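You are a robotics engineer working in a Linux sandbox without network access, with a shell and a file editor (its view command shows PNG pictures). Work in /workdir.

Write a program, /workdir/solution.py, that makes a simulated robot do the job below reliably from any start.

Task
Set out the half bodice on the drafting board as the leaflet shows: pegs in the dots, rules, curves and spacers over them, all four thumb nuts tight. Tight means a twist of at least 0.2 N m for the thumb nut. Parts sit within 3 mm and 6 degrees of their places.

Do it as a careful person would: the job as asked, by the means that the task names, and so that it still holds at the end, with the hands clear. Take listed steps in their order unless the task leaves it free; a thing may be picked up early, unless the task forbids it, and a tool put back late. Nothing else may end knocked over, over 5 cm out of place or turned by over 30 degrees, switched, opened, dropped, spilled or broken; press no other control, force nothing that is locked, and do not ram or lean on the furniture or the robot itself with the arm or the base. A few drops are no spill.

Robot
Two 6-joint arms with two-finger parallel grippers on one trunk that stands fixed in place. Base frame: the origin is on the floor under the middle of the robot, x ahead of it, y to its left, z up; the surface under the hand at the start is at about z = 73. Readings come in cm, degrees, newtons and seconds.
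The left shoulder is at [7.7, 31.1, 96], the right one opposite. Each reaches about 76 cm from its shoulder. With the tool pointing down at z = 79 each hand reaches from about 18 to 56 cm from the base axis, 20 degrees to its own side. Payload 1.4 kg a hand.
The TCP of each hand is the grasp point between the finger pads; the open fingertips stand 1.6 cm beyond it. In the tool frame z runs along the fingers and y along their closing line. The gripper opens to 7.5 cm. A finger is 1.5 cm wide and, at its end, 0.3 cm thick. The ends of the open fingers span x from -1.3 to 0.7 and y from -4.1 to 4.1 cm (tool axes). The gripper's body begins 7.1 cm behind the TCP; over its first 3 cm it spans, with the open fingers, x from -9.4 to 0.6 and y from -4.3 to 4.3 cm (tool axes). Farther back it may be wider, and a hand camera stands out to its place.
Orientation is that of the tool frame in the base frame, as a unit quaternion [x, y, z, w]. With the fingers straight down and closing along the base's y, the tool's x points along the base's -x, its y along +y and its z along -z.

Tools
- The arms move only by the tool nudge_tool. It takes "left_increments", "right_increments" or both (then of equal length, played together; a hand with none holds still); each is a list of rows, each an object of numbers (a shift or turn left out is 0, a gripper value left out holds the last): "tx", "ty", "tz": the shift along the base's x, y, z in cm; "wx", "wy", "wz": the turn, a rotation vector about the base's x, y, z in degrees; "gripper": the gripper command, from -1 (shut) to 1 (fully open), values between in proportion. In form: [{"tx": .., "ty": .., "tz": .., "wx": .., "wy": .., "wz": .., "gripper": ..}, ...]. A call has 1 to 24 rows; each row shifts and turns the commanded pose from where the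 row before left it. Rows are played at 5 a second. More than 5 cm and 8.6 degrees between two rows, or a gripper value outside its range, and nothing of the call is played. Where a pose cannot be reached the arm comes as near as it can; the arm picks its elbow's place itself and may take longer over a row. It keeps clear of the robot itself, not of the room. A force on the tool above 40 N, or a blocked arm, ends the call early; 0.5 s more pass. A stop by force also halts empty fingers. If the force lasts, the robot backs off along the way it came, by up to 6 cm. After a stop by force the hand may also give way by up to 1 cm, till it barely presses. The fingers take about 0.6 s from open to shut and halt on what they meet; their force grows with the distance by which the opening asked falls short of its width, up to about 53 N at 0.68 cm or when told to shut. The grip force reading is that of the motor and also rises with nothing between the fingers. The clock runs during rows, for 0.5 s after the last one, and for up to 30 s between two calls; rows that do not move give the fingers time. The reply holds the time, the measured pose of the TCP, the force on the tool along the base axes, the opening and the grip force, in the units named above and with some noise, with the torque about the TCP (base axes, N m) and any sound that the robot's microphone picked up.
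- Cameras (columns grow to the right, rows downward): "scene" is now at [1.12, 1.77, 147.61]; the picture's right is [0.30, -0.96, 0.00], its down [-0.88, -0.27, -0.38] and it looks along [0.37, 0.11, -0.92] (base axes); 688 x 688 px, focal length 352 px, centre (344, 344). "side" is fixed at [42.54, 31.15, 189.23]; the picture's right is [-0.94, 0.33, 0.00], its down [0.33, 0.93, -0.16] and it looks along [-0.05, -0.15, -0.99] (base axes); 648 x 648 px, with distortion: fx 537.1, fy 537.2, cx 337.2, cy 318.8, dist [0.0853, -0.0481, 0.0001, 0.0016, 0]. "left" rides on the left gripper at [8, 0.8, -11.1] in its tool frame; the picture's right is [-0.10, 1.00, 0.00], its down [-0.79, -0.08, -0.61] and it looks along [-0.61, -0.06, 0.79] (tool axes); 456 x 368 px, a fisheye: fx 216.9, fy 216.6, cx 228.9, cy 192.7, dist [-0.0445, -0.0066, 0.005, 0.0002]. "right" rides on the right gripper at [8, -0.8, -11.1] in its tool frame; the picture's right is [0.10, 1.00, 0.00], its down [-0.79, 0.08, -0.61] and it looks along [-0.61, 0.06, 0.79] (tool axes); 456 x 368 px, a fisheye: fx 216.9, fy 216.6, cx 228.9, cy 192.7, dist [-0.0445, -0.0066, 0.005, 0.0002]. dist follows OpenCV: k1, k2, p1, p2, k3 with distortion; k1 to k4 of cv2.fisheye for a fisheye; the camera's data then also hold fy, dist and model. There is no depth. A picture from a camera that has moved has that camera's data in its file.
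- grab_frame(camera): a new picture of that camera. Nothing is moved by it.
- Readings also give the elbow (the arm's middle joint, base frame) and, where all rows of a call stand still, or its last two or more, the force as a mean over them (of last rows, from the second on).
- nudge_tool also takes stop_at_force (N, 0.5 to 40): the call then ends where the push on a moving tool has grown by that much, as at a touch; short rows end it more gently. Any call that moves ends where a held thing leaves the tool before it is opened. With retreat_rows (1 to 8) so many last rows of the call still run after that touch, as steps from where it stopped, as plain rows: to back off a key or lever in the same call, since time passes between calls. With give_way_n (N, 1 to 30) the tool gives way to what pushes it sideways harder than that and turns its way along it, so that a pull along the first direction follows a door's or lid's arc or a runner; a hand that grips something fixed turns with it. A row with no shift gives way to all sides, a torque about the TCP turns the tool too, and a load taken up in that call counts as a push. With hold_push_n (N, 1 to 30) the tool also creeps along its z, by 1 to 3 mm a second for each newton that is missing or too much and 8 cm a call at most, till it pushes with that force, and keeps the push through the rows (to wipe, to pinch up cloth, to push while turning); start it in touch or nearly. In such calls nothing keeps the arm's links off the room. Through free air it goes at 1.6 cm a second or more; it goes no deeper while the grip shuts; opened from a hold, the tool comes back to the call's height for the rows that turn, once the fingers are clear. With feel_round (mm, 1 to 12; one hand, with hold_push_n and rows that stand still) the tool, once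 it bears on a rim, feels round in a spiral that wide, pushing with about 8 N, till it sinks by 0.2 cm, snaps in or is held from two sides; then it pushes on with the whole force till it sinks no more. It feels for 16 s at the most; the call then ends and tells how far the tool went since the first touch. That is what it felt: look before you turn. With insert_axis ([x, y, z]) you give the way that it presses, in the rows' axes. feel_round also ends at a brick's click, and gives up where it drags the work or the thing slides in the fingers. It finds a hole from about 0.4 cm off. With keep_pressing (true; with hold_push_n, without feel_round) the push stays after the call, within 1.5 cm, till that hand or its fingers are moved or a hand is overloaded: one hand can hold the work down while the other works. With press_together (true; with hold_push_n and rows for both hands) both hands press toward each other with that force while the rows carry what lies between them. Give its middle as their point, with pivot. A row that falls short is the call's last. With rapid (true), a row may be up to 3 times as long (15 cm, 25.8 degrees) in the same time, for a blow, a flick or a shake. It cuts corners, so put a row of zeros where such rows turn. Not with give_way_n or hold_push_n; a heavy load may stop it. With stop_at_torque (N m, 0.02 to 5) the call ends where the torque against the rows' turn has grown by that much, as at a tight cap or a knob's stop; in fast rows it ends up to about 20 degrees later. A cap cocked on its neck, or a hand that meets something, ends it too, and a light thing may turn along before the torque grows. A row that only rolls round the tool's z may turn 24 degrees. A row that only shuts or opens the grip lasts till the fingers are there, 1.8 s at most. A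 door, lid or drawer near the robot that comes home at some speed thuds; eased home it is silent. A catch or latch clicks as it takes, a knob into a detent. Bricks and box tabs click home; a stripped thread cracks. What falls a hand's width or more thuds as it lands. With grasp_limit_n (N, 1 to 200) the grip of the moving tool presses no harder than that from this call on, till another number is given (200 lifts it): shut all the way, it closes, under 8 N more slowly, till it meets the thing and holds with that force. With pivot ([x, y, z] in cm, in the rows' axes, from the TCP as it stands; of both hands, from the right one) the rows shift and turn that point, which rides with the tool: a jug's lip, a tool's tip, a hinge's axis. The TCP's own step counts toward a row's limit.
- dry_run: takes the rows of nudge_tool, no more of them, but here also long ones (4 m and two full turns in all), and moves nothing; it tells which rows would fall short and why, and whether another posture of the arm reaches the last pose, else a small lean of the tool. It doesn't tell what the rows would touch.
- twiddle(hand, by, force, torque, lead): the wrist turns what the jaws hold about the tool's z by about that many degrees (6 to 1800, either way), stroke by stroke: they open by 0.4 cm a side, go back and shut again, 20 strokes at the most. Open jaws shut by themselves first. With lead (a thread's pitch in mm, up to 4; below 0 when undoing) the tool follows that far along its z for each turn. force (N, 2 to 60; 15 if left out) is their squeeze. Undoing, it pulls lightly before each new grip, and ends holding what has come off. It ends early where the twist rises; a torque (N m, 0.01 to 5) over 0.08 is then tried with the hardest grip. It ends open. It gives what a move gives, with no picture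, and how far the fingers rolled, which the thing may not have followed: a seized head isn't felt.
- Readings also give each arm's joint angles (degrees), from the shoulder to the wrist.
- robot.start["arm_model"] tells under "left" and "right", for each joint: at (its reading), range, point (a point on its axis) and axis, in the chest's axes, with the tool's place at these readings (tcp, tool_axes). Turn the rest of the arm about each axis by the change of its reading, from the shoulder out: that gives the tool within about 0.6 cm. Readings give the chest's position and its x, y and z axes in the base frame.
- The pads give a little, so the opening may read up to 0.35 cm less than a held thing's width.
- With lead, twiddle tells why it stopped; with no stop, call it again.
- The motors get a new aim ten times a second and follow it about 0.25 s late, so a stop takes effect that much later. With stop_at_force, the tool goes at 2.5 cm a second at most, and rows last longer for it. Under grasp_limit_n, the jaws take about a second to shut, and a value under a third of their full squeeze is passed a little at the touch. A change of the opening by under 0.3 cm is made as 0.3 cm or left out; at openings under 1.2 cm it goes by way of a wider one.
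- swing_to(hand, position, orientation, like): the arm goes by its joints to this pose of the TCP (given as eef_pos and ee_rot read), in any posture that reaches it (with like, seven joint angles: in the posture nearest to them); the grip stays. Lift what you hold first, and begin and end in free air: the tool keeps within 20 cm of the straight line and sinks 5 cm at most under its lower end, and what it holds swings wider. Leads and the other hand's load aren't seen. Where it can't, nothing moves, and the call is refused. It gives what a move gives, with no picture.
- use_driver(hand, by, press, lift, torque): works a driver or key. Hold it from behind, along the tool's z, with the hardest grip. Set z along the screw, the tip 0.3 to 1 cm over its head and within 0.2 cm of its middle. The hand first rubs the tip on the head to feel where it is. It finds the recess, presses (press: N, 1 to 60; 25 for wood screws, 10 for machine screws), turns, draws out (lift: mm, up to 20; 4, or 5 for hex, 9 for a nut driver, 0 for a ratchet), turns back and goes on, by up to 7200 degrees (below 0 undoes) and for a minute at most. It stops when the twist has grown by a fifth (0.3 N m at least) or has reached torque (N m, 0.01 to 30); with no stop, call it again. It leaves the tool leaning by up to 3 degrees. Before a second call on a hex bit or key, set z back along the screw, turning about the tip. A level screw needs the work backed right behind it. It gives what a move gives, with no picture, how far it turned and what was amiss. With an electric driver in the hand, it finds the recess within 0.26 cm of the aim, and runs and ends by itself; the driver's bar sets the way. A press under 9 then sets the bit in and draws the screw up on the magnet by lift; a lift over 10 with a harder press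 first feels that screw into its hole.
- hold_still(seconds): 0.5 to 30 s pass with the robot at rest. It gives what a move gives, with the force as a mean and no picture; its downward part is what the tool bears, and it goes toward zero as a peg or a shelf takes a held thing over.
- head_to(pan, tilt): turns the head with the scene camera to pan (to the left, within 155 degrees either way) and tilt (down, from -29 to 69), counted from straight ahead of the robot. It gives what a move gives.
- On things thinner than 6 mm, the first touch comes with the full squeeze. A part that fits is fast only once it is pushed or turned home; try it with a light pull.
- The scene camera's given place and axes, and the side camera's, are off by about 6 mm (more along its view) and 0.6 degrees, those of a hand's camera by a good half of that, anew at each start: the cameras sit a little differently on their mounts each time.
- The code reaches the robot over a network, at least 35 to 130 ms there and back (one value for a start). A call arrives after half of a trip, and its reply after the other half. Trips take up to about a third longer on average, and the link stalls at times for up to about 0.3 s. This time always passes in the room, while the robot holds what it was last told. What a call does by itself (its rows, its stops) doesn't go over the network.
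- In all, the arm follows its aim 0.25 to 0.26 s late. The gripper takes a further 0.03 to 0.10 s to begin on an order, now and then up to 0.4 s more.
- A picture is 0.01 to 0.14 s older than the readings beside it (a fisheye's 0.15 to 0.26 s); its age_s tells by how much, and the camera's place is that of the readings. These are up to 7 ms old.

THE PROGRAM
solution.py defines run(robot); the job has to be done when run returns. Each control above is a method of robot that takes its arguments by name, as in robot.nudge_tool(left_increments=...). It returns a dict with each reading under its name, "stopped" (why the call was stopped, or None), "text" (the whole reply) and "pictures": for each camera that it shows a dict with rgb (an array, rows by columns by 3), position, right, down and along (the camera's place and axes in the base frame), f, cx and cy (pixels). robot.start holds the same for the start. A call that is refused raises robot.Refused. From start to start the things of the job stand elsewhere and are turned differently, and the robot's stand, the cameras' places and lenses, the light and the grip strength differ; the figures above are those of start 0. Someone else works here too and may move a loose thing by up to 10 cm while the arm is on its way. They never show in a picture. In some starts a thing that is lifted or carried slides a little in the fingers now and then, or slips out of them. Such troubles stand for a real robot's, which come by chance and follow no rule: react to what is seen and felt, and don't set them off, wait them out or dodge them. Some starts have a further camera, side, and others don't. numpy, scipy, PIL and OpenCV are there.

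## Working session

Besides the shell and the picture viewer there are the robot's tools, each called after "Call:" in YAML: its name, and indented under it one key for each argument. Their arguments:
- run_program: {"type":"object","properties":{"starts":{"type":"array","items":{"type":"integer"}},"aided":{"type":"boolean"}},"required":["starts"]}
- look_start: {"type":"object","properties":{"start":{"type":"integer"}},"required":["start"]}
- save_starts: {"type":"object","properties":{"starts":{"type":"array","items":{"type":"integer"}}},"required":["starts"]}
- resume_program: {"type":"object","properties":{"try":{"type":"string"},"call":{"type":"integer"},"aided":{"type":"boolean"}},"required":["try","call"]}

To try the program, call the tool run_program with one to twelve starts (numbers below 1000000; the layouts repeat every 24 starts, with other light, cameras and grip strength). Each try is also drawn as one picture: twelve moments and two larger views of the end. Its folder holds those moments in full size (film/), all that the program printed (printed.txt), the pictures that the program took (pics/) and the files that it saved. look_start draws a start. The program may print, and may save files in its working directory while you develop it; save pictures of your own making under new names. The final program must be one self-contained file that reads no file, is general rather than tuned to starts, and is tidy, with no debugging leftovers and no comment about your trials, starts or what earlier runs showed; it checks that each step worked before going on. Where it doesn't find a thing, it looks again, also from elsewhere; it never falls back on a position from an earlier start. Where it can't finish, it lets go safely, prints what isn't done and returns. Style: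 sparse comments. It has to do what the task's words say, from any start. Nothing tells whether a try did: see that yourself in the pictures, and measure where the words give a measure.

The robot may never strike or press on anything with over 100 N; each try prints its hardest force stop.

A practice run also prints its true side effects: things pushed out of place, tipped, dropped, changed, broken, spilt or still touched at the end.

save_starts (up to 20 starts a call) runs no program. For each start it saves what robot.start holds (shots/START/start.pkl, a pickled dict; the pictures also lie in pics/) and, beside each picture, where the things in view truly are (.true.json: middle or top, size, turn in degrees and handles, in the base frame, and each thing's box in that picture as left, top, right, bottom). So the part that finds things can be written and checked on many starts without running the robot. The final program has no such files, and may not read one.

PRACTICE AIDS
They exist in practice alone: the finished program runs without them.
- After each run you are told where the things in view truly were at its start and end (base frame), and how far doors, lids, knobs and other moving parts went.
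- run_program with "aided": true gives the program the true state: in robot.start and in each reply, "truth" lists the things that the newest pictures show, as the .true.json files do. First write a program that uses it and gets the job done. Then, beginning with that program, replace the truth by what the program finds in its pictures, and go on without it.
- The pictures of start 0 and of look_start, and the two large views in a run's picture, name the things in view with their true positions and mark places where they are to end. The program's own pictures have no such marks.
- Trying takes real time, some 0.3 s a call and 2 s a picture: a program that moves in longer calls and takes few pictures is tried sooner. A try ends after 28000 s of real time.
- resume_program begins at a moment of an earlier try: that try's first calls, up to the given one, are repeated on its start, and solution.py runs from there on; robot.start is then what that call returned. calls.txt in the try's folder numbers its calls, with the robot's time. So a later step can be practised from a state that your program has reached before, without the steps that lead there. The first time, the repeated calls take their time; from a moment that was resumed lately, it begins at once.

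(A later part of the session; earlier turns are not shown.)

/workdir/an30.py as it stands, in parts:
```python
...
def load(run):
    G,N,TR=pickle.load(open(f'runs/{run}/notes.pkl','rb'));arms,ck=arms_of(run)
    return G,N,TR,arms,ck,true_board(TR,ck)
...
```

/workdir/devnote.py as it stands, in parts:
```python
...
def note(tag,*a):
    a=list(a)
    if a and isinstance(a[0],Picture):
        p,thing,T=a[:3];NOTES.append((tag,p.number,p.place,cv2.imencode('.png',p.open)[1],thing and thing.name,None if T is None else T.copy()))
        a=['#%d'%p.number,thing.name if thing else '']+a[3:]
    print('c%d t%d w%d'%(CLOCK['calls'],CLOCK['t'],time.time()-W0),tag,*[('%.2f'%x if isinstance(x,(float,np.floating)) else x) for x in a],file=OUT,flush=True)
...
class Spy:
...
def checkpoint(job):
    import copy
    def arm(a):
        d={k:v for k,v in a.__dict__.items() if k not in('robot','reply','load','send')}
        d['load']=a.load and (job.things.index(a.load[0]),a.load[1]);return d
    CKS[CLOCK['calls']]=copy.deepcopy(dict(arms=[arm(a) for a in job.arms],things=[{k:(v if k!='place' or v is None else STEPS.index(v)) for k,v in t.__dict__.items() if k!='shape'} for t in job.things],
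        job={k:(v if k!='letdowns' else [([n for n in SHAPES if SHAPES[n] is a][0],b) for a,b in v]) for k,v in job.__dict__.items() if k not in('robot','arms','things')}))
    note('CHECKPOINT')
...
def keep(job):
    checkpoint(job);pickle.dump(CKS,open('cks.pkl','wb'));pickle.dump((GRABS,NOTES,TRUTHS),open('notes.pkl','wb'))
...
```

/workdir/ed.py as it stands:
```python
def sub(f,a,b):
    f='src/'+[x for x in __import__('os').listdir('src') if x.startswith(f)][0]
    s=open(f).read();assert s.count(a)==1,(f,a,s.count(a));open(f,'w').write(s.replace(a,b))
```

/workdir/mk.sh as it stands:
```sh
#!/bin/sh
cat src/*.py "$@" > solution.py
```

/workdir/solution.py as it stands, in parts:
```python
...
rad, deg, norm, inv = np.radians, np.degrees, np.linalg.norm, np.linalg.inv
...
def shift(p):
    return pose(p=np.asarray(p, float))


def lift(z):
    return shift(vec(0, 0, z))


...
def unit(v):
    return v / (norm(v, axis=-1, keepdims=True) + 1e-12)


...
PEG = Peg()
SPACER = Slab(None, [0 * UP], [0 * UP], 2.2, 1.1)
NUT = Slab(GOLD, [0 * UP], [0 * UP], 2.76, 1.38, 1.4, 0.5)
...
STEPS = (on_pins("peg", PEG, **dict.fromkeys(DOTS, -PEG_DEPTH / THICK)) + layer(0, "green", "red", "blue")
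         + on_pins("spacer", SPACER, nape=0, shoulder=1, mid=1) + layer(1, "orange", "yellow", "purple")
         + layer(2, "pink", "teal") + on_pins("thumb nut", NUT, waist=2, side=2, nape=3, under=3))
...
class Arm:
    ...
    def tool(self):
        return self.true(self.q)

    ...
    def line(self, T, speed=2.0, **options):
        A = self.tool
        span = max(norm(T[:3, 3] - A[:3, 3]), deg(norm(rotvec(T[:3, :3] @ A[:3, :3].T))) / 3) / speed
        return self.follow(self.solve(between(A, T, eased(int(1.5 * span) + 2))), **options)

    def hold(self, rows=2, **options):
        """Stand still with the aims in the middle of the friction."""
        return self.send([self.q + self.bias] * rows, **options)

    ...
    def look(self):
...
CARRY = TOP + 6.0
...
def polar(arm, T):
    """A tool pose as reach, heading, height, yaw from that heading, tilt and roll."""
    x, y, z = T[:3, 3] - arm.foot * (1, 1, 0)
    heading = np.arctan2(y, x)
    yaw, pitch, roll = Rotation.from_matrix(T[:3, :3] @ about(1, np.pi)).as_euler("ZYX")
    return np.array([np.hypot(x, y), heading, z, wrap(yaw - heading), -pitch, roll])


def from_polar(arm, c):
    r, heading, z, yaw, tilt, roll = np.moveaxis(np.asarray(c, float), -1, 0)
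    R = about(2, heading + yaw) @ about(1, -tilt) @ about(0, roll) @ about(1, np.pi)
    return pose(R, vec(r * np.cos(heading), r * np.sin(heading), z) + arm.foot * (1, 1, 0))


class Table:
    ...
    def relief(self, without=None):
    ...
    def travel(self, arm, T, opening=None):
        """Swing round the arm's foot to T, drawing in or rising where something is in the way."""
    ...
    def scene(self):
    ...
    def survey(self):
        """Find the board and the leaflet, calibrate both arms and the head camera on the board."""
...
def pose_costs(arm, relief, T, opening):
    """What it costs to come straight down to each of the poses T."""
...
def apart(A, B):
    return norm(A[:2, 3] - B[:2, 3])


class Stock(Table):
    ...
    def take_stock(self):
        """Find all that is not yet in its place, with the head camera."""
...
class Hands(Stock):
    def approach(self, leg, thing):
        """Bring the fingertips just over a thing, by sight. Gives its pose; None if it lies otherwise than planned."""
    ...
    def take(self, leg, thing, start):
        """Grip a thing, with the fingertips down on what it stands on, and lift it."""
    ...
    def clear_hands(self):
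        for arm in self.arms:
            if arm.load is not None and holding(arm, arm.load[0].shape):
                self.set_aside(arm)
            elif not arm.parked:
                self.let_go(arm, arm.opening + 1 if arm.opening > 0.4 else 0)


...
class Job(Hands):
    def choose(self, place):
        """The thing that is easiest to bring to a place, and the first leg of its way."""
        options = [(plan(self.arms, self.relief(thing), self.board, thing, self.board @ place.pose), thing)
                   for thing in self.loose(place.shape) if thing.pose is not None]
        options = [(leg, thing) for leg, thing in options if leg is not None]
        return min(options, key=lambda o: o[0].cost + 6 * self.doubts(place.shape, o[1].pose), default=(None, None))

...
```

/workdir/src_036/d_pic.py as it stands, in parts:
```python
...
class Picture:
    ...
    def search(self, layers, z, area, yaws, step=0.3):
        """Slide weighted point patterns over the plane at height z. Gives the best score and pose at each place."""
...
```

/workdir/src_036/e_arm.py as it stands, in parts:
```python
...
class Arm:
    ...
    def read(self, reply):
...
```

```bash
cd /workdir && cat > an54.py <<'E'
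import re,glob,sys
for d in sorted(glob.glob('runs/03[347]_start*')):
    out=[]
    for blk in open(d+'/notes.txt').read().split('PLAN ')[1:]:
        s=re.search(r'strokes (\w+) (\S+) (\S+)',blk)
        if not s: continue
        cw=re.findall(r' cw (\S+)',blk);th=re.findall(r' thread (\S+)',blk)
        out.append('%s:%s t%d s%d th%s %s'%(blk.split()[5][:2],s[1][0],float(s[2]),float(s[3]),th[-1] if th else '',cw[-1].split('.')[0] if cw else None))
    print(d[5:],' | '.join(out))
E
python3 an54.py; sed -n '/strokes left 20.00/,$p' runs/037_start87/notes.txt | head -24 | cut -c1-180
```

```text
033_start30 
033_start34 
033_start37 wa:l t10 s200 th0.39 396
033_start38 
033_start39 
033_start40 
033_start41 
033_start42 
033_start44 
033_start45 
033_start46 
033_start47 
034_start48 wa:r t0 s200 th0.44 2196 | si:l t0 s75 th0.45 2658 | na:l t0 s200 th0.48 2125
034_start49 wa:r t0 s200 th0.47 2258 | si:r t0 s200 th0.49 2151 | na:l t0 s200 th0.50 2086 | un:l t10 s200 th0.51 2061
034_start50 
034_start51 wa:r t0 s200 th0.52 2123 | si:l t0 s130 th0.50 2481 | na:l t0 s200 th0.45 2175
034_start52 wa:r t10 s200 th0.42 2071 | si:r t0 s200 th0.51 2089 | na:l t0 s200 th0.48 2063 | un:l t10 s200 th0.50 2072
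034_start53 wa:l t10 s200 th0.57 2154 | si:r t0 s145 th0.44 2099 | na:l t0 s200 th0.42 2057 | un:l t0 s95 th0.52 2230
034_start55 wa:r t10 s200 th0.48 2060 | si:r t0 s140 th0.44 2112 | na:l t0 s200 th0.50 2070 | un:l t0 s115 th0.53 2183
034_start56 wa:r t0 s200 th0.48 2291 | si:r t0 s95 th0.43 2156 | na:l t0 s200 th0.47 2076 | un:l t20 s85 th0.46 2384
034_start57 wa:r t0 s200 th0.60 2237 | si:r t0 s200 th0.53 2160 | na:l t0 s200 th0.53 2093 | un:l t10 s200 th0.56 None
034_start59 wa:r t10 s200 th0.62 2036 | si:r t0 s165 th0.46 2123 | na:l t0 s200 th0.49 2088 | un:l t10 s200 th0.51 2098
034_start60 wa:r t10 s200 th0.57 2034 | si:r t0 s145 th0.42 2108 | na:l t0 s200 th0.56 2130 | un:l t10 s115 th0.50 2272
034_start67 wa:r t10 s200 th0.46 2108 | si:r t0 s145 th0.51 2102 | na:l t0 s200 th0.58 2140 | un:l t0 s90 th0.50 2155
037_start72 wa:r t0 s200 th0.51 2133 | si:l t0 s80 th0.39 2998 | na:l t0 s200 th0.50 2127 | un:l t20 s95 th0.45 4320
037_start74 wa:r t10 s200 th0.58 2053 | si:l t0 s155 th0.53 2188 | na:l t0 s200 th0.40 2080
037_start75 wa:r t0 s200 th0.45 2124 | si:l t0 s130 th0.45 2475 | na:l t0 s200 th0.51 2095 | un:l t10 s95 th0.33 2357
037_start78 wa:r t10 s200 th0.57 2059 | si:r t0 s200 th0.47 2076 | na:l t0 s200 th0.54 2089 | un:l t10 s200 th0.46 2072
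037_start85 wa:l t10 s200 th0.57 2088 | si:l t0 s170 th0.50 2089 | na:l t0 s200 th None | na:l t0 s200 th0.47 2075 | un:l t10 s200 th0.45 2074
037_start86 wa:r t0 s200 th0.49 2306 | si:r t0 s150 th0.40 2123 | na:l t0 s200 th0.50 2058 | un:l t10 s175 th0.53 2083
037_start87 wa:r t0 s200 th0.48 2156 | si:l t0 s90 th0.57 2634 | na:l t0 s200 th0.43 2114 | un:l t20 s80 th0.53 3789
037_start88 wa:r t0 s200 th0.44 2175 | si:r t0 s115 th0.49 2132 | na:l t0 s200 th0.49 2068 | un:l t20 s80 th0.48 3398
037_start92 
037_start93 wa:l t0 s200 th0.36 2252 | si:r t0 s145 th0.44 2069 | na:l t0 s200 th0.56 2083
037_start94 wa:r t0 s200 th0.61 2263 | si:r t0 s185 th0.44 2069 | na:l t0 s200 th0.49 2062 | un:l t10 s200 th0.47 2083
037_start95 wa:r t0 s200 th0.49 2256 | si:r t0 s140 th0.43 2095 | na:l t0 s200 th0.48 2232 | un:l t20 s95 th0.50 2585
c1205 t2360 w4593 strokes left 20.00 80.00 [[-33.0, 18.0, 138.0, 31.0, 21.0, -72.0], [-52.0, 34.0, 111.0, 54.0, 6.0, -11.0]]
c1210 t2371 w4601 SHORT 0 10 ["left hand out of reach, approached as far as the arm can: row 1 (row 1: the arm would meet the robot's body; short by 0.5 cm and 1.0 degrees)", "left
c1212 t2373 w4602 SHORT 0 5 ["left hand out of reach, approached as far as the arm can: row 2 (row 2: the arm would meet the robot's body; short by 0.5 cm and 1.0 degrees)", "left 
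c1214 t2375 w4607 back [ 0.13 -0.02  0.64] 2.66
c1215 t2378 w4621 cw 80.03 [ 0.07 -0.24  0.54] 2.66 [-4.0, 2.1, 2.2] [0.25, -0.11, 0.1]
c1216 t2382 w4635 back [ 0.12 -0.06  0.78] 2.59
c1217 t2384 w4647 cw 159.16 [ 0.01 -0.21  0.68] 2.58 [-3.5, 2.4, 2.6] [0.24, -0.01, 0.07]
c1218 t2386 w4651 SHORT 0 10 ["left hand out of reach, approached as far as the arm can: row 1 (row 1: the arm can't take that pose from this posture; short by 0.0 cm and 3.0 degre
c1220 t2390 w4664 back [ 0.01 -0.09  0.7 ] 2.61
c1221 t2393 w4680 cw 238.93 [-0.12 -0.09  0.59] 2.59 [-1.9, 3.2, 2.4] [0.15, 0.03, 0.11]
c1222 t2396 w4694 back [-0.11 -0.19  0.63] 2.69
c1223 t2399 w4709 cw 318.50 [-0.16 -0.01  0.54] 2.69 [-3.5, 4.5, 2.9] [-0.17, -0.1, 0.08]
c1224 t2402 w4721 back [-0.07 -0.12  0.62] 2.62
c1225 t2405 w4736 cw 397.18 [-0.06 -0.    0.53] 2.61 [-4.1, 2.2, 2.6] [0.03, -0.13, 0.12]
c1226 t2407 w4740 SHORT 0 10 ["left hand out of reach, approached as far as the arm can: row 1 (row 1: the arm can't take that pose from this posture; short by 0.0 cm and 3.0 degre
c1228 t2411 w4754 back [0.06 0.   0.52] 2.59
c1229 t2414 w4770 cw 475.95 [ 0.04 -0.12  0.42] 2.59 [-2.6, 4.0, 1.1] [0.0, 0.07, 0.09]
c1230 t2417 w4784 back [0.06 0.   0.41] 2.64
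c1231 t2420 w4796 cw 554.12 [ 0.   -0.12  0.33] 2.62 [-3.9, 3.6, 0.5] [-0.13, -0.08, 0.12]
c1232 t2422 w4800 SHORT 0 10 ["left hand out of reach, approached as far as the arm can: row 1 (row 1: the arm can't take that pose from this posture; short by 0.0 cm and 3.0 degre
c1234 t2426 w4814 back [-0.04 -0.09  0.7 ] 2.58
c1235 t2428 w4824 cw 632.45 [-0.1  -0.01  0.59] 2.58 [-3.4, 3.8, 3.1] [-0.23, -0.16, 0.09]
c1236 t2432 w4835 back [ 0.   -0.05  0.67] 2.64
c1237 t2435 w4848 cw 711.30 [-0.06  0.01  0.58] 2.62 [-3.8, 4.0, 2.1] [0.04, -0.09, 0.12]
```

```bash
cd /workdir && for s in 74 75 85 86 93 95; do echo == $s; grep -B3 -A3 "STOP" runs/037_start$s/notes.txt | grep -v -E "torque|TRUTH| cw | back |SHORT" | grep -B2 -A2 STOP | cut -c1-190 | head -24; done
```

```text
== 74
c365 t701 w738 land [ 1.21 -0.1   0.84]
c369 t707 w744 grip red over -0.29 off [ 0.29 -0.35 -1.9 ] width 2.51
c370 t709 w747 STOP stopped in row 7 (left hand): the held thing left the tool; the commanded pose is now the measured one
c377 t723 w759 confirm #377 red 0.00 0 True [0. 0. 0.] [0. 0. 0.]
--
--
c828 t1423 w1698 land [ 0.69 -1.62 -0.43]
c831 t1427 w1700 grip pink over 0.05 off [ 1.93 -1.45  0.97] width 2.32
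c832 t1430 w1701 STOP stopped in row 8 (right hand): the held thing left the tool; the commanded pose is now the measured one
c839 t1443 w1706 confirm #839 pink 0.00 0 True [0. 0. 0.] [-0. -0. -0.]
--
== 75
c511 t890 w1093 land [-0.24  0.98  1.59]
c515 t896 w1098 grip orange over -0.18 off [-1.02  0.32 -1.08] width 2.49
c517 t902 w1103 STOP stopped in row 13 (left hand): the held thing left the tool; the commanded pose is now the measured one
c521 t905 w1106 confirm #521 orange 0.00 0 True [0. 0. 0.] [-0. -0.  0.]
--
--
c757 t1209 w1483 TROUBLE the orange does not go on
c757 t1209 w1483 CHECKPOINT
c760 t1218 w1487 STOP stopped in row 7 (left hand): the held thing left the tool; the commanded pose is now the measured one
c760 t1218 w1487 SOUND heard: thud
c760 t1218 w1487 TROUBLE the left arm was stopped on its way: stopped in row 7 (left hand): the held thing left the tool; the commanded pose is now the measured one
--
c1934 t3263 w5841 board #1934  0.00 0 moved None
c1934 t3263 w5841 aim step [-1.   -0.84 -0.  ] miss 5.70 over 0.45
c1944 t3279 w5899 STOP stopped in row 5 (left hand): the arm was blocked; the commanded pose is now the measured one
c1948 t3283 w5912 held #1948 nut 0.00 0 [0] moved [0. 0. 0.] [-0. -0. -0.]
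c1948 t3283 w5912 board #1948  0.00 0 moved None
c1948 t3283 w5912 aim step [-0.55 -0.49 -0.  ] miss 3.15 over 0.35
c1960 t3307 w6003 STOP stopped in row 7 (left hand): the arm was blocked; the commanded pose is now the measured one
c1961 t3307 w6004 held #1961 nut 0.00 0 [0] moved [-0. -0.  0.] [-0. -0.  0.]
c1961 t3307 w6004 board #1961  0.44 12 moved None
c1961 t3307 w6004 aim step [-1.   -0.53 -0.  ] miss 5.03 over 0.36
c1966 t3316 w6036 STOP stopped in row 7 (left hand): the arm was blocked; the commanded pose is now the measured one
c1968 t3319 w6047 STOP stopped in row 6 (left hand): the arm was blocked; the commanded pose is now the measured one
== 85
c1073 t1901 w3370 land [ 0.71 -0.28  1.26]
c1077 t1907 w3397 grip nut over -0.11 off [ 0.06 -0.02 -0.01] width 2.62
c1078 t1909 w3402 STOP stopped in row 6 (left hand): the held thing left the tool; the commanded pose is now the measured one
c1082 t1918 w3406 strokes left 0.00 200.00 [[31.0, 29.0, 112.0, 38.0, -1.0, -90.0], [16.0, 29.0, 112.0, 38.0, -0.0, 95.0]]
--
== 86
c470 t819 w986 rocked 4 -0.08 [0.66 0.46]
c471 t820 w991 down -0.09 [ 1.01 -0.01] [ 0.05 -0.71 -0.04] [-10.3, -1.4, 13.7]
c472 t821 w994 STOP stopped in row 2 (left hand): the force on the tool passed its limit at 40 N (the readings are from after the stop); the commanded pose is now the measured one
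c476 t825 w999 confirm #476 spacer 0.45 19 True [ 0.02  0.71 -0.21] [ 0.04 -0.15 -0.  ]
--
== 93
c550 t903 w1209 land [-0.69  0.04 -0.11]
c553 t907 w1213 grip yellow over -0.05 off [-0.78  0.76  0.33] width 2.50
c555 t910 w1217 STOP stopped in row 1 (left hand): the held thing left the tool; the commanded pose is now the measured one
c560 t914 w1220 confirm #560 yellow 0.18 15 True [0.1  0.74 0.7 ] [ 0.33  0.06 -0.04]
--
== 95
c1046 t1886 w3098 grip nut over -0.13 off [ 1.67  0.19 -0.87] width 2.65
c1050 t1893 w3105 held #1050 nut 0.63 24 [0] moved [ 1.31 -0.05 -0.08] [-0.01 -0.07 -0.  ]
c1051 t1895 w3111 STOP stopped in row 7 (right hand): the held thing left the tool; the commanded pose is now the measured one
c1053 t1897 w3124 down 1.37 [1.98 0.67] [ 0.22 -0.38 -0.95] [-0.8, -2.3, 7.1]
c1054 t1899 w3132 down 1.36 [1.88 0.76] [ 0.25 -0.37 -0.95] [-0.2, 0.7, 9.5]
```

```bash
cd /workdir && grep -l "held thing left" runs/*/notes.txt | tr '\n' ' '; echo; grep -h "held thing left\|SOUND" runs/0[23]*/notes.txt | cut -c1-150 | head -40; sed -n '/grip orange/,/TROUBLE the left arm/p' runs/037_start75/notes.txt | grep -v -E " board | aim " | cut -c1-200 | head -70
```

```text
runs/037_start74/notes.txt runs/037_start75/notes.txt runs/037_start85/notes.txt runs/037_start93/notes.txt runs/037_start95/notes.txt 
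c370 t709 w747 STOP stopped in row 7 (left hand): the held thing left the tool; the commanded pose is now the measured one
c370 t709 w747 SHORT 0 8 ["left joints allow a turn about the tool's z of: [60.0, -180.0]", 'stopped in row 7 (left hand): the held thing left the too
c832 t1430 w1701 STOP stopped in row 8 (right hand): the held thing left the tool; the commanded pose is now the measured one
c832 t1430 w1701 SHORT 0 8 ["right joints allow a turn about the tool's z of: [180.0, -60.0]", 'stopped in row 8 (right hand): the held thing left the
c517 t902 w1103 STOP stopped in row 13 (left hand): the held thing left the tool; the commanded pose is now the measured one
c517 t902 w1103 SHORT 0 37 ["left joints allow a turn about the tool's z of: [100.0, -140.0]", 'stopped in row 13 (left hand): the held thing left the
c760 t1218 w1487 STOP stopped in row 7 (left hand): the held thing left the tool; the commanded pose is now the measured one
c760 t1218 w1487 SOUND heard: thud
c760 t1218 w1487 SHORT 24 46 ["left joints allow a turn about the tool's z of: [130.0, -110.0]", 'heard: thud', 'stopped in row 7 (left hand): the hel
c760 t1218 w1487 TROUBLE the left arm was stopped on its way: stopped in row 7 (left hand): the held thing left the tool; the commanded pose is now th
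c1989 t3347 w6164 STOP stopped in row 12 (left hand): the held thing left the tool; the commanded pose is now the measured one
c1989 t3347 w6164 SHORT 0 17 ["left joints allow a turn about the tool's z of: [130.0, -50.0]", 'stops so far: 11', 'stopped in row 12 (left hand): th
c1078 t1909 w3402 STOP stopped in row 6 (left hand): the held thing left the tool; the commanded pose is now the measured one
c1078 t1909 w3402 SHORT 0 6 ["left joints allow a turn about the tool's z of: [120.0, -120.0]", 'stopped in row 6 (left hand): the held thing left the
c555 t910 w1217 STOP stopped in row 1 (left hand): the held thing left the tool; the commanded pose is now the measured one
c555 t910 w1217 SHORT 0 21 ["left joints allow a turn about the tool's z of: [70.0, -160.0]", 'stopped in row 1 (left hand): the held thing left the t
c1051 t1895 w3111 STOP stopped in row 7 (right hand): the held thing left the tool; the commanded pose is now the measured one
c1051 t1895 w3111 SHORT 0 7 ["right joints allow a turn about the tool's z of: [120.0, -120.0]", 'stopped in row 7 (right hand): the held thing left t
c515 t896 w1098 grip orange over -0.18 off [-1.02  0.32 -1.08] width 2.49
c517 t902 w1103 STOP stopped in row 13 (left hand): the held thing left the tool; the commanded pose is now the measured one
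c517 t902 w1103 SHORT 0 37 ["left joints allow a turn about the tool's z of: [100.0, -140.0]", 'stopped in row 13 (left hand): the held thing left the tool; the commanded pose is now the measured one'
c521 t905 w1106 confirm #521 orange 0.00 0 True [0. 0. 0.] [-0. -0.  0.]
c521 t905 w1106 TRUTH orange [([43.6, 48.0, 73.8], 178.0, 20)]
c524 t908 w1109 confirm #524 orange 0.00 0 True [-0.  0.  0.] [0. 0. 0.]
c524 t908 w1109 TRUTH orange [([43.6, 48.0, 73.8], 178.0, 20)]
c525 t910 w1110 TROUBLE the orange does not lie in its place
c525 t910 w1110 CHECKPOINT
c529 t918 w1117 follow [(np.float64(0.9913793103448276), 230)] [np.float64(0.006709878821599954)]
c529 t918 w1119 stock [('orange', array([44.04, 48.23, 73.  ])), ('yellow', array([35.21, 45.8 , 73.  ])), ('purple', None), ('pink', None), ('teal', array([ 38.36, -24.38,  73.  ])), ('nut', array([5
c529 t918 w1119 PLAN the orange part left seat 5.90 tilt 20.00 [23. 51. 86. 26.  8. 27.] [-50.  56.  68.  43. -14. -46.]
c532 t926 w1124 sight #532 orange 0.86 98 moved [ 0.93 -2.  ] 1.30
c532 t926 w1124 sight #532 orange 0.62 90 moved [55.04 -4.34] 1.33
c532 t926 w1124 sight #532 orange 0.56 95 moved [76.16 -5.26] 1.34
c532 t926 w1124 sight #532 orange 0.89 101 moved [-1.09 -1.92] 1.31
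c534 t929 w1127 sight #534 orange 0.72 87 moved [ 7.95 -0.13] -0.01
c534 t929 w1127 sight #534 orange 0.54 90 moved [68.49 -2.75] 0.00
c534 t929 w1127 sight #534 orange 0.75 87 moved [1.17 0.17] -0.02
c535 t931 w1129 land [0.03 0.03 0.39]
c539 t937 w1133 grip orange over -0.12 off [-0.32 -0.43 -0.8 ] width 2.61
c544 t946 w1143 held #544 orange 0.69 58 [0] moved [-0.9  -0.17  0.06] [ 0.01 -0.74  0.01]
c546 t948 w1146 held #546 orange 0.77 65 [0] moved [-2.21 -0.    0.38] [ 0.03 -1.13 -0.11]
c555 t961 w1159 held #555 orange 0.75 62 [0] moved [-1.42  0.12  0.38] [ 0.03 -1.17 -0.17]
c557 t963 w1162 held #557 orange 0.76 62 [0] moved [-1.47  0.19  0.43] [ 0.05 -1.2  -0.22]
c559 t964 w1166 held #559 orange 0.75 62 [0] moved [-0.88  0.03  0.21] [ 0.02 -1.45 -0.15]
c567 t975 w1181 held #567 orange 0.75 63 [0] moved [-1.2  -0.    0.34] [ 0.02 -1.53 -0.12]
c575 t987 w1196 held #575 orange 0.75 63 [0] moved [-1.12  0.03  0.38] [ 0.03 -1.78 -0.15]
c578 t991 w1208 dip 0.36 0.15 [-0.76  2.33  0.04  2.05] [-4.3, 5.5, 5.4]
c579 t992 w1213 down 1.50 [2.76 1.42] [ 0.18 -1.05 -0.  ] [3.6, -4.4, 10.5]
c580 t992 w1214 MISSED orange
c580 t992 w1214 TRUTH orange [([32.9, -7.0, 78.4], 179.0, 20)]
c582 t994 w1218 held #582 orange 0.83 68 [1] moved [-0.81  0.17  0.62] [ 0.12 -2.18 -0.15]
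c585 t997 w1223 held #585 orange 0.77 63 [0] moved [-0.33  0.25  0.33] [ 0.05 -0.24 -0.13]
c597 t1015 w1241 held #597 orange 0.73 61 [0] moved [-0.56 -0.27 -0.13] [-0.01  0.07  0.22]
c599 t1016 w1244 held #599 orange 0.77 64 [0] moved [-1.05 -0.14  0.09] [0.01 0.09 0.14]
c603 t1021 w1252 held #603 orange 0.72 58 [0] moved [ 0.28  0.04 -0.07] [-0.01  1.11  0.16]
c610 t1031 w1267 held #610 orange 0.71 58 [0] moved [-0.27  0.04  0.01] [0.   0.78 0.1 ]
c613 t1034 w1272 held #613 orange 0.69 56 [0] moved [ 0.07  0.02 -0.08] [-0.    0.82  0.12]
c616 t1038 w1284 dip 0.21 0.10 [-0.07 -0.73 -0.86 -0.52] [-5.1, 5.6, 3.8]
c617 t1038 w1285 MISSED orange
c617 t1038 w1285 TRUTH orange [([32.9, -7.2, 78.6], 179.0, 25)]
c619 t1040 w1289 held #619 orange 0.83 69 [0] moved [-0.32  0.31  0.17] [ 0.03 -0.03 -0.17]
c621 t1042 w1292 held #621 orange 0.85 70 [0] moved [-0.27  0.16  0.18] [ 0.03 -0.08 -0.08]
c627 t1050 w1301 held #627 orange 0.76 62 [0] moved [-0.51  0.12  0.05] [ 0.01 -0.05 -0.01]
c630 t1054 w1310 dip 0.14 0.08 [-1.41  0.65 -1.2   0.75] [-4.6, 6.4, 4.9]
c631 t1054 w1311 MISSED orange
c631 t1054 w1311 TRUTH orange [([32.8, -7.2, 78.6], 179.0, 26)]
c633 t1056 w1314 held #633 orange 0.87 71 [0] moved [-0.34  0.27  0.16] [ 0.03 -0.31 -0.1 ]
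c635 t1058 w1317 held #635 orange 0.81 66 [0] moved [-0.94  0.37  0.36] [ 0.03 -0.48 -0.17]
c648 t1077 w1337 held #648 orange 0.83 67 [0] moved [-0.47  0.42  0.36] [ 0.05 -0.38 -0.14]
c652 t1083 w1349 dip 0.10 -0.00 [ 0.68 -0.22  1.16 -0.06] [-3.0, 4.1, 5.2]
c653 t1083 w1350 MISSED orange
c653 t1083 w1350 TRUTH orange [([33.0, -7.2, 78.6], 179.0, 26)]
c655 t1084 w1354 held #655 orange 0.81 65 [0] moved [-0.73  0.4   0.37] [ 0.05 -0.69 -0.12]
c658 t1087 w1358 held #658 orange 0.85 69 [0] moved [-1.45  0.48  0.59] [ 0.06 -0.8  -0.17]
c661 t1091 w1362 held #661 orange 0.84 66 [0] moved [-0.87  0.45  0.55] [ 0.07 -0.88 -0.15]
c663 t1092 w1365 held #663 orange 0.79 64 [0] moved [-0.    0.4   0.42] [ 0.06 -0.93 -0.12]
c676 t1111 w1384 held #676 orange 0.81 66 [0] moved [-0.98  0.45  0.52] [ 0.06 -0.75 -0.1 ]
c681 t1118 w1391 held #681 orange 0.83 67 [0] moved [-0.14  0.45  0.39] [ 0.03 -0.93 -0.11]
c684 t1121 w1395 held #684 orange 0.81 66 [0] moved [-1.39  0.51  0.57] [ 0.06 -0.76 -0.13]
c688 t1127 w1408 dip 0.08 0.02 [ 0.87 -0.7   1.14 -0.64] [-5.3, 5.6, 3.2]
c689 t1127 w1409 MISSED orange
c689 t1127 w1409 TRUTH orange [([32.9, -7.3, 78.6], 179.0, 27)]
c691 t1128 w1412 held #691 orange 0.80 65 [0] moved [-0.27  0.42  0.4 ] [ 0.06 -1.36 -0.12]
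c693 t1130 w1415 held #693 orange 0.73 61 [0] moved [-1.14  0.23  0.51] [ 0.06 -1.31 -0.05]
c697 t1136 w1427 dip 0.30 0.22 [0.4  1.07 0.6  1.91] [-6.6, 8.1, 3.0]
c698 t1137 w1432 down 1.56 [3.32 0.29] [ 0.15 -0.81 -0.43] [2.2, -3.9, 6.9]
c699 t1137 w1432 MISSED orange
c699 t1137 w1432 TRUTH orange [([33.0, -6.8, 78.4], 179.0, 27)]
```

```bash
cd /workdir && sed -n '140,330p' src/f_table.py
```

```text
    """The robot's knowledge of the table, and its ways of moving and looking over it."""

    def __init__(self, robot):
        self.robot = robot
        self.arms = [Arm(robot, "left"), Arm(robot, "right")]
        self.board = self.leaflet = self.rack = None
        self.scene_error = np.eye(4)
        self.things = []

    def relief(self, without=None):
        solids = []
        if self.board is not None:
            solids += [(apply(self.board, BOARD), TOP), (apply(self.leaflet, LEAFLET), LEAFLET_TOP)]
            solids += [(apply(self.board, PEG.outline + STUDS[s]), TOP + STUD_HEIGHT[s]) for s in STUDS]
        if self.rack is not None:
            solids.append((apply(self.rack, RACK), RACK_TOP))
        for thing in self.things:
            if thing is not without and thing.pose is not None:
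                X = apply(thing.pose, thing.shape.outline + thing.shape.height * UP)
                solids.append((X, X[:, 2].max()))
        return Relief(solids)

    def travel(self, arm, T, opening=None):
        """Swing round the arm's foot to T, drawing in or rising where something is in the way."""
        for other in self.arms:
            if other is not arm and not other.parked and not arm.parked is None:
                self.park(other)
        arm.parked = False
        a, b = polar(arm, arm.tool), polar(arm, T)
        relief = self.relief(arm.load and arm.load[0])
        fingers = finger_points(max(arm.opening, opening or 0), FINGER[::2])
        carried = fingers[:1] if arm.load is None else apply(arm.load[1], arm.load[0].shape.outline[::3])
        t = np.linspace(0, 1, 41)[:, None]
        hump = np.minimum(1, 4 * np.minimum(t, 1 - t))
        options = []
        for inward, upward in ((0, 0), (0, 3), (4, 1), (-4, 1), (8, 2), (0, 8), (-8, 4), (14, 4), (8, 10), (20, 8)):
            s = t if inward == upward == 0 else np.clip(1.3 * t - 0.15, 0, 1)
            path = from_polar(arm, a + s * (b - a) + np.sin(hump * np.pi / 2) * (-inward, 0, upward, 0, 0, 0))
            hand, load = apply(path, np.vstack([fingers, BODY])), apply(path, carried)
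            faults = np.maximum(-slack(arm.solve(path, 1)), 0) + np.maximum(relief.depth(hand, 3) + 1.0, 0)
            faults += np.maximum(relief.depth(load, 3) + 1.0, 0)
            faults += np.maximum(1.2 - np.minimum(off_plate(hand), off_plate(load, PLATE_Z[0] - 1.3)), 0)
            options.append((faults[2:-2].sum() + 0.01 * len(options), path))
            if options[-1][0] < 0.2:
                break
        q = arm.solve(min(options, key=lambda option: option[0])[1])
        strides = np.abs(deg(np.diff(q, axis=0))) / (4.5, 4.5, 6, 6, 6, 7)
        s = np.r_[0, np.cumsum(strides.max(1) + 1e-6)]
        at = s[-1] * eased(int(1.4 * s[-1]) + 3)
        if not arm.follow(np.stack([np.interp(at, s, joint) for joint in q.T], 1), opening=opening):
            raise Trouble(f"the {arm.hand} arm was stopped on its way: {arm.reply['stopped']}")

    def park(self, arm):
        arm.parked = None
        self.travel(arm, from_polar(arm, (29, arm.side * rad(85), 97, 0, 0, 0)))
        arm.parked = True

    def park_all(self):
        for arm in self.arms:
            if not arm.parked:
                self.park(arm)

    def scene(self):
        self.park_all()
        picture = Picture(self.robot.grab_frame(camera="scene")["pictures"]["scene"])
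        picture.place = picture.place @ self.scene_error
        u, v = picture.pixel(grid(range(22, 58), range(-35, 65), [TABLE])).astype(int).clip(0, len(picture.grey) - 1).T
        picture.balance(picture.rgb[v, u])
        hide_prism(picture, box(PLATE_X, PLATE_Y), *PLATE_Z)
        return picture

    def hide_known(self, picture, without=None, only_placed=False):
        for thing in self.things:
            if thing is not without and thing.pose is not None and (thing.place is not None or not only_placed):
                hide_thing(picture, thing.shape, thing.pose)

    def see_board(self, picture, wide=False):
        """The board's pose as this hand picture shows it; None if it is not made out."""
        camera = picture.place
        frame = shift(camera[:3, 3] + 14 * camera[:3, 2])
        doubt, reaches = np.r_[[rad(0.3)] * 3, 0.4, 0.4, 0.15], (7, 4, 2, 1.5)
        if wide:
            picture.aim_at_board(self.board)
            doubt, reaches = np.r_[[rad(4)] * 3, 2, 2, 2], (10, 8, 6, 4, 2, 1.5)
        T, share, count = picture.fit_board(self.board, frame, doubt, reaches)
        T, picture.place = camera @ inv(picture.place) @ T, camera
        picture.quality = share, count  #D
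        enough = count > 90 and share > 0.6 if wide else count > 6 and share > 0.5
        return T if enough else None

    def board_in_view(self, arm, T):
        """How much of the board's drawing the hand camera sees from each of the tool poses T."""
        X = apply(inv(T @ arm.mount) @ self.board, LINES[0][::4])
        uv = Picture(self.robot.start["pictures"][arm.hand]).project(X)
        return ((norm(uv - (228, 140), axis=-1) < 170) & (np.abs(uv[..., 1] - 110) < 100) & (norm(X, axis=-1) < 38)).mean(1)

    def viewpoints(self, arm, count):
        """Poses, as unlike as can be, from which the hand camera sees much of the board."""
        n, rng = 6000, np.random.default_rng(0)
        T = from_polar(arm, rng.uniform((22, -1.1, 84, -1.8, -0.25, 0), (60, 1.3, 91, 1.8, 0.65, 0), (n, 6)))
        q, seen, hand = arm.solve(T, 1), self.board_in_view(arm, T), apply(T, BODY)
        free = (slack(q) > 4) & (self.relief().depth(hand + (4, 0, 0), 3) < -6) & (hand[..., 0].min(1) > PLATE_X + 1)
        good = np.flatnonzero(free & (seen >= min(0.5, np.sort(seen[free])[-60])))
        chosen = [good[np.argmax(seen[good] + 0.02 * T[good, 2, 3] - 0.2 * np.abs(q[good, 5]))]]
        spread = q[good] * (1, 2, 1, 2, 2, 1)
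        while len(chosen) < count:
            gaps = norm(spread[:, None] - q[chosen] * (1, 2, 1, 2, 2, 1), axis=2).min(1)
            chosen.append(good[gaps.argmax()])
        return T[chosen]

    def touching_poses(self, arm):
        """Two poses with the fingertips on the bare board and much of its drawing in view."""
        x, y, yaw = grid(np.arange(-16, 20, 3), np.arange(-9, 13, 3), rad(np.arange(0, 360, 20))).T
        T = self.board @ flat(x, y, 0, yaw) @ hand_over(rad(10))
        costs = pose_costs(arm, self.relief(), T, 4.0) - 8 * self.board_in_view(arm, T)
        first = T[costs.argmin()]
        return first, T[(costs + 10 * (norm((T - first)[:, :3, 3], axis=1) < 5)).argmin()]

    def view_board(self, arm, touching=False):
        view = arm.look()
        seen = self.see_board(view, wide=True)
        if seen is None:
            return []
        view.board, view.touching = inv(view.place) @ seen, touching
        view.tips = [(side, view.fingertip(arm.tool, view.opening, side)) for side in (-1, 1) if not touching]
        return [view]

    def calibrate(self, arm, board_doubt):
        views, agree = [], 0
        for k, T in enumerate(self.viewpoints(arm, 18)):
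            self.travel(arm, T, opening=(7.5, 2.5)[k % 2])
            arm.hold()
            views += self.view_board(arm)
            if views:
                board, agree = arm.calibrate(views, self.board, board_doubt)
            if agree >= 10:
                break
        if agree < 6:
            raise Trouble(f"the {arm.hand} hand's camera does not make out the board")
        given, self.board = self.board, board
        for T in self.touching_poses(arm):
            self.travel(arm, lift(6) @ T, opening=2.5)
            arm.line(lift(0.4) @ T)
            touching = abs(arm.touch(TOP)) < 0.55
            views += self.view_board(arm, touching)
            note("touch", touching, lowest_corner(arm.tool, arm.opening) - TOP, lowest_corner(inv(arm.mount @ views[-1].board), arm.opening), views[-1].quality)  #D
            arm.line(lift(6) @ T, rest=0)
        self.board = arm.calibrate(views, given, board_doubt)[0]
        note("calibrated", [lowest_corner(inv(arm.mount @ v.board), v.opening).round(3) for v in views if v.touching], deg(arm.errors[:6]), arm.errors[17:])  #D

    def move_board(self, board):
        self.board = levelled(board, TOP)
        for thing in self.things:
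            if thing.place is not None:
                thing.pose = self.board @ thing.place.pose

    def follow_board(self, picture):
        """Check in a head picture whether the board has been pushed. True if so."""
        everything = picture.open.copy()
        self.hide_known(picture, only_placed=True)
        doubt = (1e-4, 1e-4, 0.03, 0.5, 0.5, 1e-3)
        fits = [picture.fit_board(self.board, self.board, doubt, (4, 3, 2, 1.5))]
        picture.open = everything
        if fits[0][1] < 0.6:
            guess = picture.find_board(yaw_of(self.board) + rad(np.arange(-40, 41, 2)))
            fits += [picture.fit_board(start, start, doubt, (4, 3, 2, 1.5)) for start in (guess, self.board)]
            fits = fits[1:2] if fits[1][2] > 1.3 * fits[2][2] + 10 else fits[:0]
        note("follow", [f[1:] for f in fits], [norm(apply(f[0], BOARD) - apply(self.board, BOARD), axis=1).max() for f in fits])  #D
        moved = bool(fits) and norm(apply(fits[0][0], BOARD) - apply(self.board, BOARD), axis=1).max() > 0.7
        if moved:
            self.move_board(fits[0][0])
        return moved

    def survey(self):
        """Find the board and the leaflet, calibrate both arms and the head camera on the board."""
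        picture = self.scene()
        self.board = picture.find_board(rad(np.arange(0, 360, 2)))
        self.leaflet = find_leaflet(picture, self.board)
        doubt = (1e-4, 1e-4, 0.03, 0.5, 0.5, 1e-3)
        self.board = levelled(picture.fit_board(self.board, self.board, doubt, (4, 3, 2, 1.5))[0], TOP)
        self.calibrate(self.arms[0], 1.0)
        self.calibrate(self.arms[1], 0.02)
        doubt = np.r_[[rad(0.6)] * 3, 0.6, 0.6, 0.9]
        seen = picture.fit_board(self.board, picture.place, doubt, (8, 6, 4, 2, 1.5))[0]
        self.scene_error = inv(picture.place) @ self.board @ inv(seen) @ picture.place
        picture.place = picture.place @ self.scene_error
        self.leaflet = find_leaflet(picture, self.board)
```

```bash
cd /workdir && python3 - <<'E'
import pickle
G,N,T=pickle.load(open('runs/037_start74/notes.pkl','rb'))
for k in (1477,1509,1513):
    print(k,[t for t in T[k] if 'nut' in t['name']])
print(T[1477][:3])
E
cat src/a_geom.py
```

```text
1477 []
1509 []
1513 []
[{'name': 'drafting board', 'centre': [36.6, 18.1, 75.9], 'size': [47.0, 30.0, 5.8], 'yaw': -93.0, 'tilt': 0, 'foot_top_z': [73.0, 78.8]}, {'name': 'brass peg', 'centre': [29.6, 16.0, 76.0], 'size': [0.8, 0.8, 4.6], 'yaw': -48.0, 'tilt': 0, 'foot_top_z': [73.7, 78.3]}, {'name': 'brass peg', 'centre': [48.5, 15.0, 76.0], 'size': [0.8, 0.8, 4.6], 'yaw': 169.0, 'tilt': 0, 'foot_top_z': [73.7, 78.3]}]
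import cv2
import numpy as np
from scipy.optimize import least_squares
from scipy.spatial.transform import Rotation

rad, deg, norm, inv = np.radians, np.degrees, np.linalg.norm, np.linalg.inv
UP = np.array([0.0, 0.0, 1.0])


class Trouble(Exception):
    """A step did not work out."""


# ---------------------------------------------------------------- geometry (cm, radians)

def rot(v):
    return Rotation.from_rotvec(v).as_matrix()


def rotvec(R):
    return Rotation.from_matrix(R).as_rotvec()


def about(axis, angle):
    """Rotation matrices about x, y or z (0, 1, 2) for an array of angles."""
    angle = np.asarray(angle, float)
    R = np.zeros(angle.shape + (3, 3))
    i, j = (axis + 1) % 3, (axis + 2) % 3
    R[..., axis, axis] = 1
    R[..., i, i] = R[..., j, j] = np.cos(angle)
    R[..., j, i] = np.sin(angle)
    R[..., i, j] = -np.sin(angle)
    return R


def pose(R=np.eye(3), p=(0, 0, 0)):
    T = np.zeros(np.broadcast_shapes(np.shape(R)[:-2], np.shape(p)[:-1]) + (4, 4))
    T[..., :3, :3], T[..., :3, 3], T[..., 3, 3] = R, p, 1
    return T


def vec(*parts):
    return np.stack(np.broadcast_arrays(*parts), -1).astype(float)


def flat(x, y, z, yaw):
    return pose(about(2, yaw), vec(x, y, z))


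def shift(p):
    return pose(p=np.asarray(p, float))


def lift(z):
    return shift(vec(0, 0, z))


def apply(T, X):
    origin = T[:3, 3] if T.ndim == 2 else T[..., None, :3, 3]
    return np.asarray(X, float) @ np.swapaxes(T[..., :3, :3], -1, -2) + origin


def move(R, v):
    return np.einsum("...ij,...j->...i", R, np.asarray(v, float))


def yaw_of(T):
    return np.arctan2(T[..., 1, 0], T[..., 0, 0])


def levelled(T, z):
    return flat(T[0, 3], T[1, 3], z, yaw_of(T))


def wrap(a):
    return (a + np.pi) % (2 * np.pi) - np.pi


def unit(v):
    return v / (norm(v, axis=-1, keepdims=True) + 1e-12)


def between(A, B, t):
    w = rotvec(B[:3, :3] @ A[:3, :3].T)
    return pose(rot(np.outer(t, w)) @ A[:3, :3], A[:3, 3] + np.outer(t, B[:3, 3] - A[:3, 3]))


def eased(n):
    t = np.arange(1, n + 1) / n
    return t * t * (3 - 2 * t)


def pointing(yaw, tilt=0.0):
    """Tool orientation with level jaws, the fingers leaning away from the camera by tilt."""
    return about(2, yaw) @ about(1, np.pi - np.asarray(tilt))


def resample(points, step):
    """Evenly spaced points along a polyline, and its direction at each."""
    points = np.asarray(points, float)
    s = np.r_[0, np.cumsum(norm(np.diff(points, axis=0), axis=1))]
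    n = max(1, round(s[-1] / step))
    at = (np.arange(n) + 0.5) * s[-1] / n

    def point(t):
        return np.stack([np.interp(t, s, c) for c in points.T], -1)

    return point(at), unit(point(at + 0.05) - point(at - 0.05))


def ring(centre, radius, n):
    a = (np.arange(n) + 0.5) * 2 * np.pi / n
    return centre + radius * vec(np.cos(a), np.sin(a), 0), vec(-np.sin(a), np.cos(a), 0)


def joined(pairs):
    return [np.concatenate(column) for column in zip(*pairs)]


def box(half_x, half_y):
    return vec(half_x * np.array([-1, 1, 1, -1, -1]), half_y * np.array([-1, -1, 1, 1, -1]), 0)
```

```bash
cd /workdir && python3 - <<'E'
from ed import sub
sub('h','''        doubt = (rad(0.2), rad(0.2), 1e-4 if shape.round else 0.04, 0.4, 0.4, 0.03)
''','''        doubt = (rad(0.2), rad(0.2), 1e-4 if shape.round else 0.04, 0.4, 0.4, {NUT: 0.2, SPACER: 0.1}.get(shape, 0.03))
''')
sub('h','''fits.append((count * (2 - 1 / share) + 4 * (apart(T, known) < 0.7), T))''','''fits.append((count * (1.25 - 0.25 / share) + 4 * (apart(T, known) < 0.7), T))''')
sub('h','''    return 0.32 if shape in (PEG, SPACER) else 0.5''','''    return {PEG: 0.32, SPACER: 0.32, NUT: 0.42}.get(shape, 0.5)''')
E
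cat > exp19.py <<'E'
def run(robot):
    robot=Spy(robot);j=Job(robot);rng=np.random.default_rng(int(abs(robot.start['left_eef_pos'][0])*100))
    def tr(name): return [t for t in CLOCK.get('last',[]) if name in t['name']]
    try:
        j.survey();j.take_stock();checkpoint(j)
        todo=[STEPS[k] for k in (0,2,4,8,9,10,16,17,18,5,6,11,12)]
        for place in todo:
            try:
                leg,thing=j.choose(place)
                if leg is None or leg.kind=='drag': continue
                arm=leg.arm;start=j.approach(leg,thing)
                if start is None: continue
                j.take(leg,thing,start)
                f=rng.choice([0,0,0.15,0.3,0.5,0.7,1.0]);goal=lift(max(CARRY-leg.end[2,3],3))@leg.end@inv(arm.load[1])
                a,b=polar(arm,arm.tool),polar(arm,goal)
                if f: j.travel(arm,from_polar(arm,a+f*(b-a)))
                at=(arm.tool@arm.load[1])[:3,3]
                if 0<f<1: arm.line(shift(4*unit((goal-arm.tool)[:3,3]*(1,1,0)))@arm.tool,opening=thing.shape.width+1)
                else: arm.hold(4,opening=thing.shape.width+1)
                arm.load=None;j.things.remove(thing);arm.hold(5);arm.line(lift(3)@arm.tool);p=arm.look()
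                NOTES.append(('drop',p.number,p.place,cv2.imencode('.png',p.open)[1],None,None))
                p=j.scene();NOTES.append(('dropscene',p.number,p.place,cv2.imencode('.png',p.open)[1],None,None))
                c=[t for t in tr(thing.name) if thing.shape is not PEG or t['tilt']>3]
                c=min(c,key=lambda t:norm(np.array(t['centre'][:2])-at[:2]),default=None)
                note('DROP',p.number,thing.name,f,at,c and (c['centre'],c['yaw'],c['tilt']))
                if thing.shape is PEG and c:
                    for z,yaw in ((83,0),(79.5,rng.uniform(-1,1))):
                        r,h=polar(arm,shift(c['centre']))[:2]
                        T=from_polar(arm,[(r,h,z,yaw,rad(t),0) for t in (0,15,30,42)]);cost=pose_costs(arm,j.relief(),T,2.4)+np.arange(4)
                        if np.isfinite(cost.min()):
                            j.travel(arm,lift(3)@T[cost.argmin()],2.4);arm.line(T[cost.argmin()],rest=3);p=arm.look()
                            NOTES.append(('lying',p.number,p.place,cv2.imencode('.png',p.open)[1],None,None));arm.line(lift(4)@arm.tool)
                checkpoint(j)
            except (Trouble,robot.Refused) as e:
                note('TROUBLE',e);j.clear_hands()
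    except Exception: note('EXC',traceback.format_exc())
    keep(j)
E
./mk.sh devnote.py exp19.py && python3 -m py_compile solution.py
```

```text
(no output)
```

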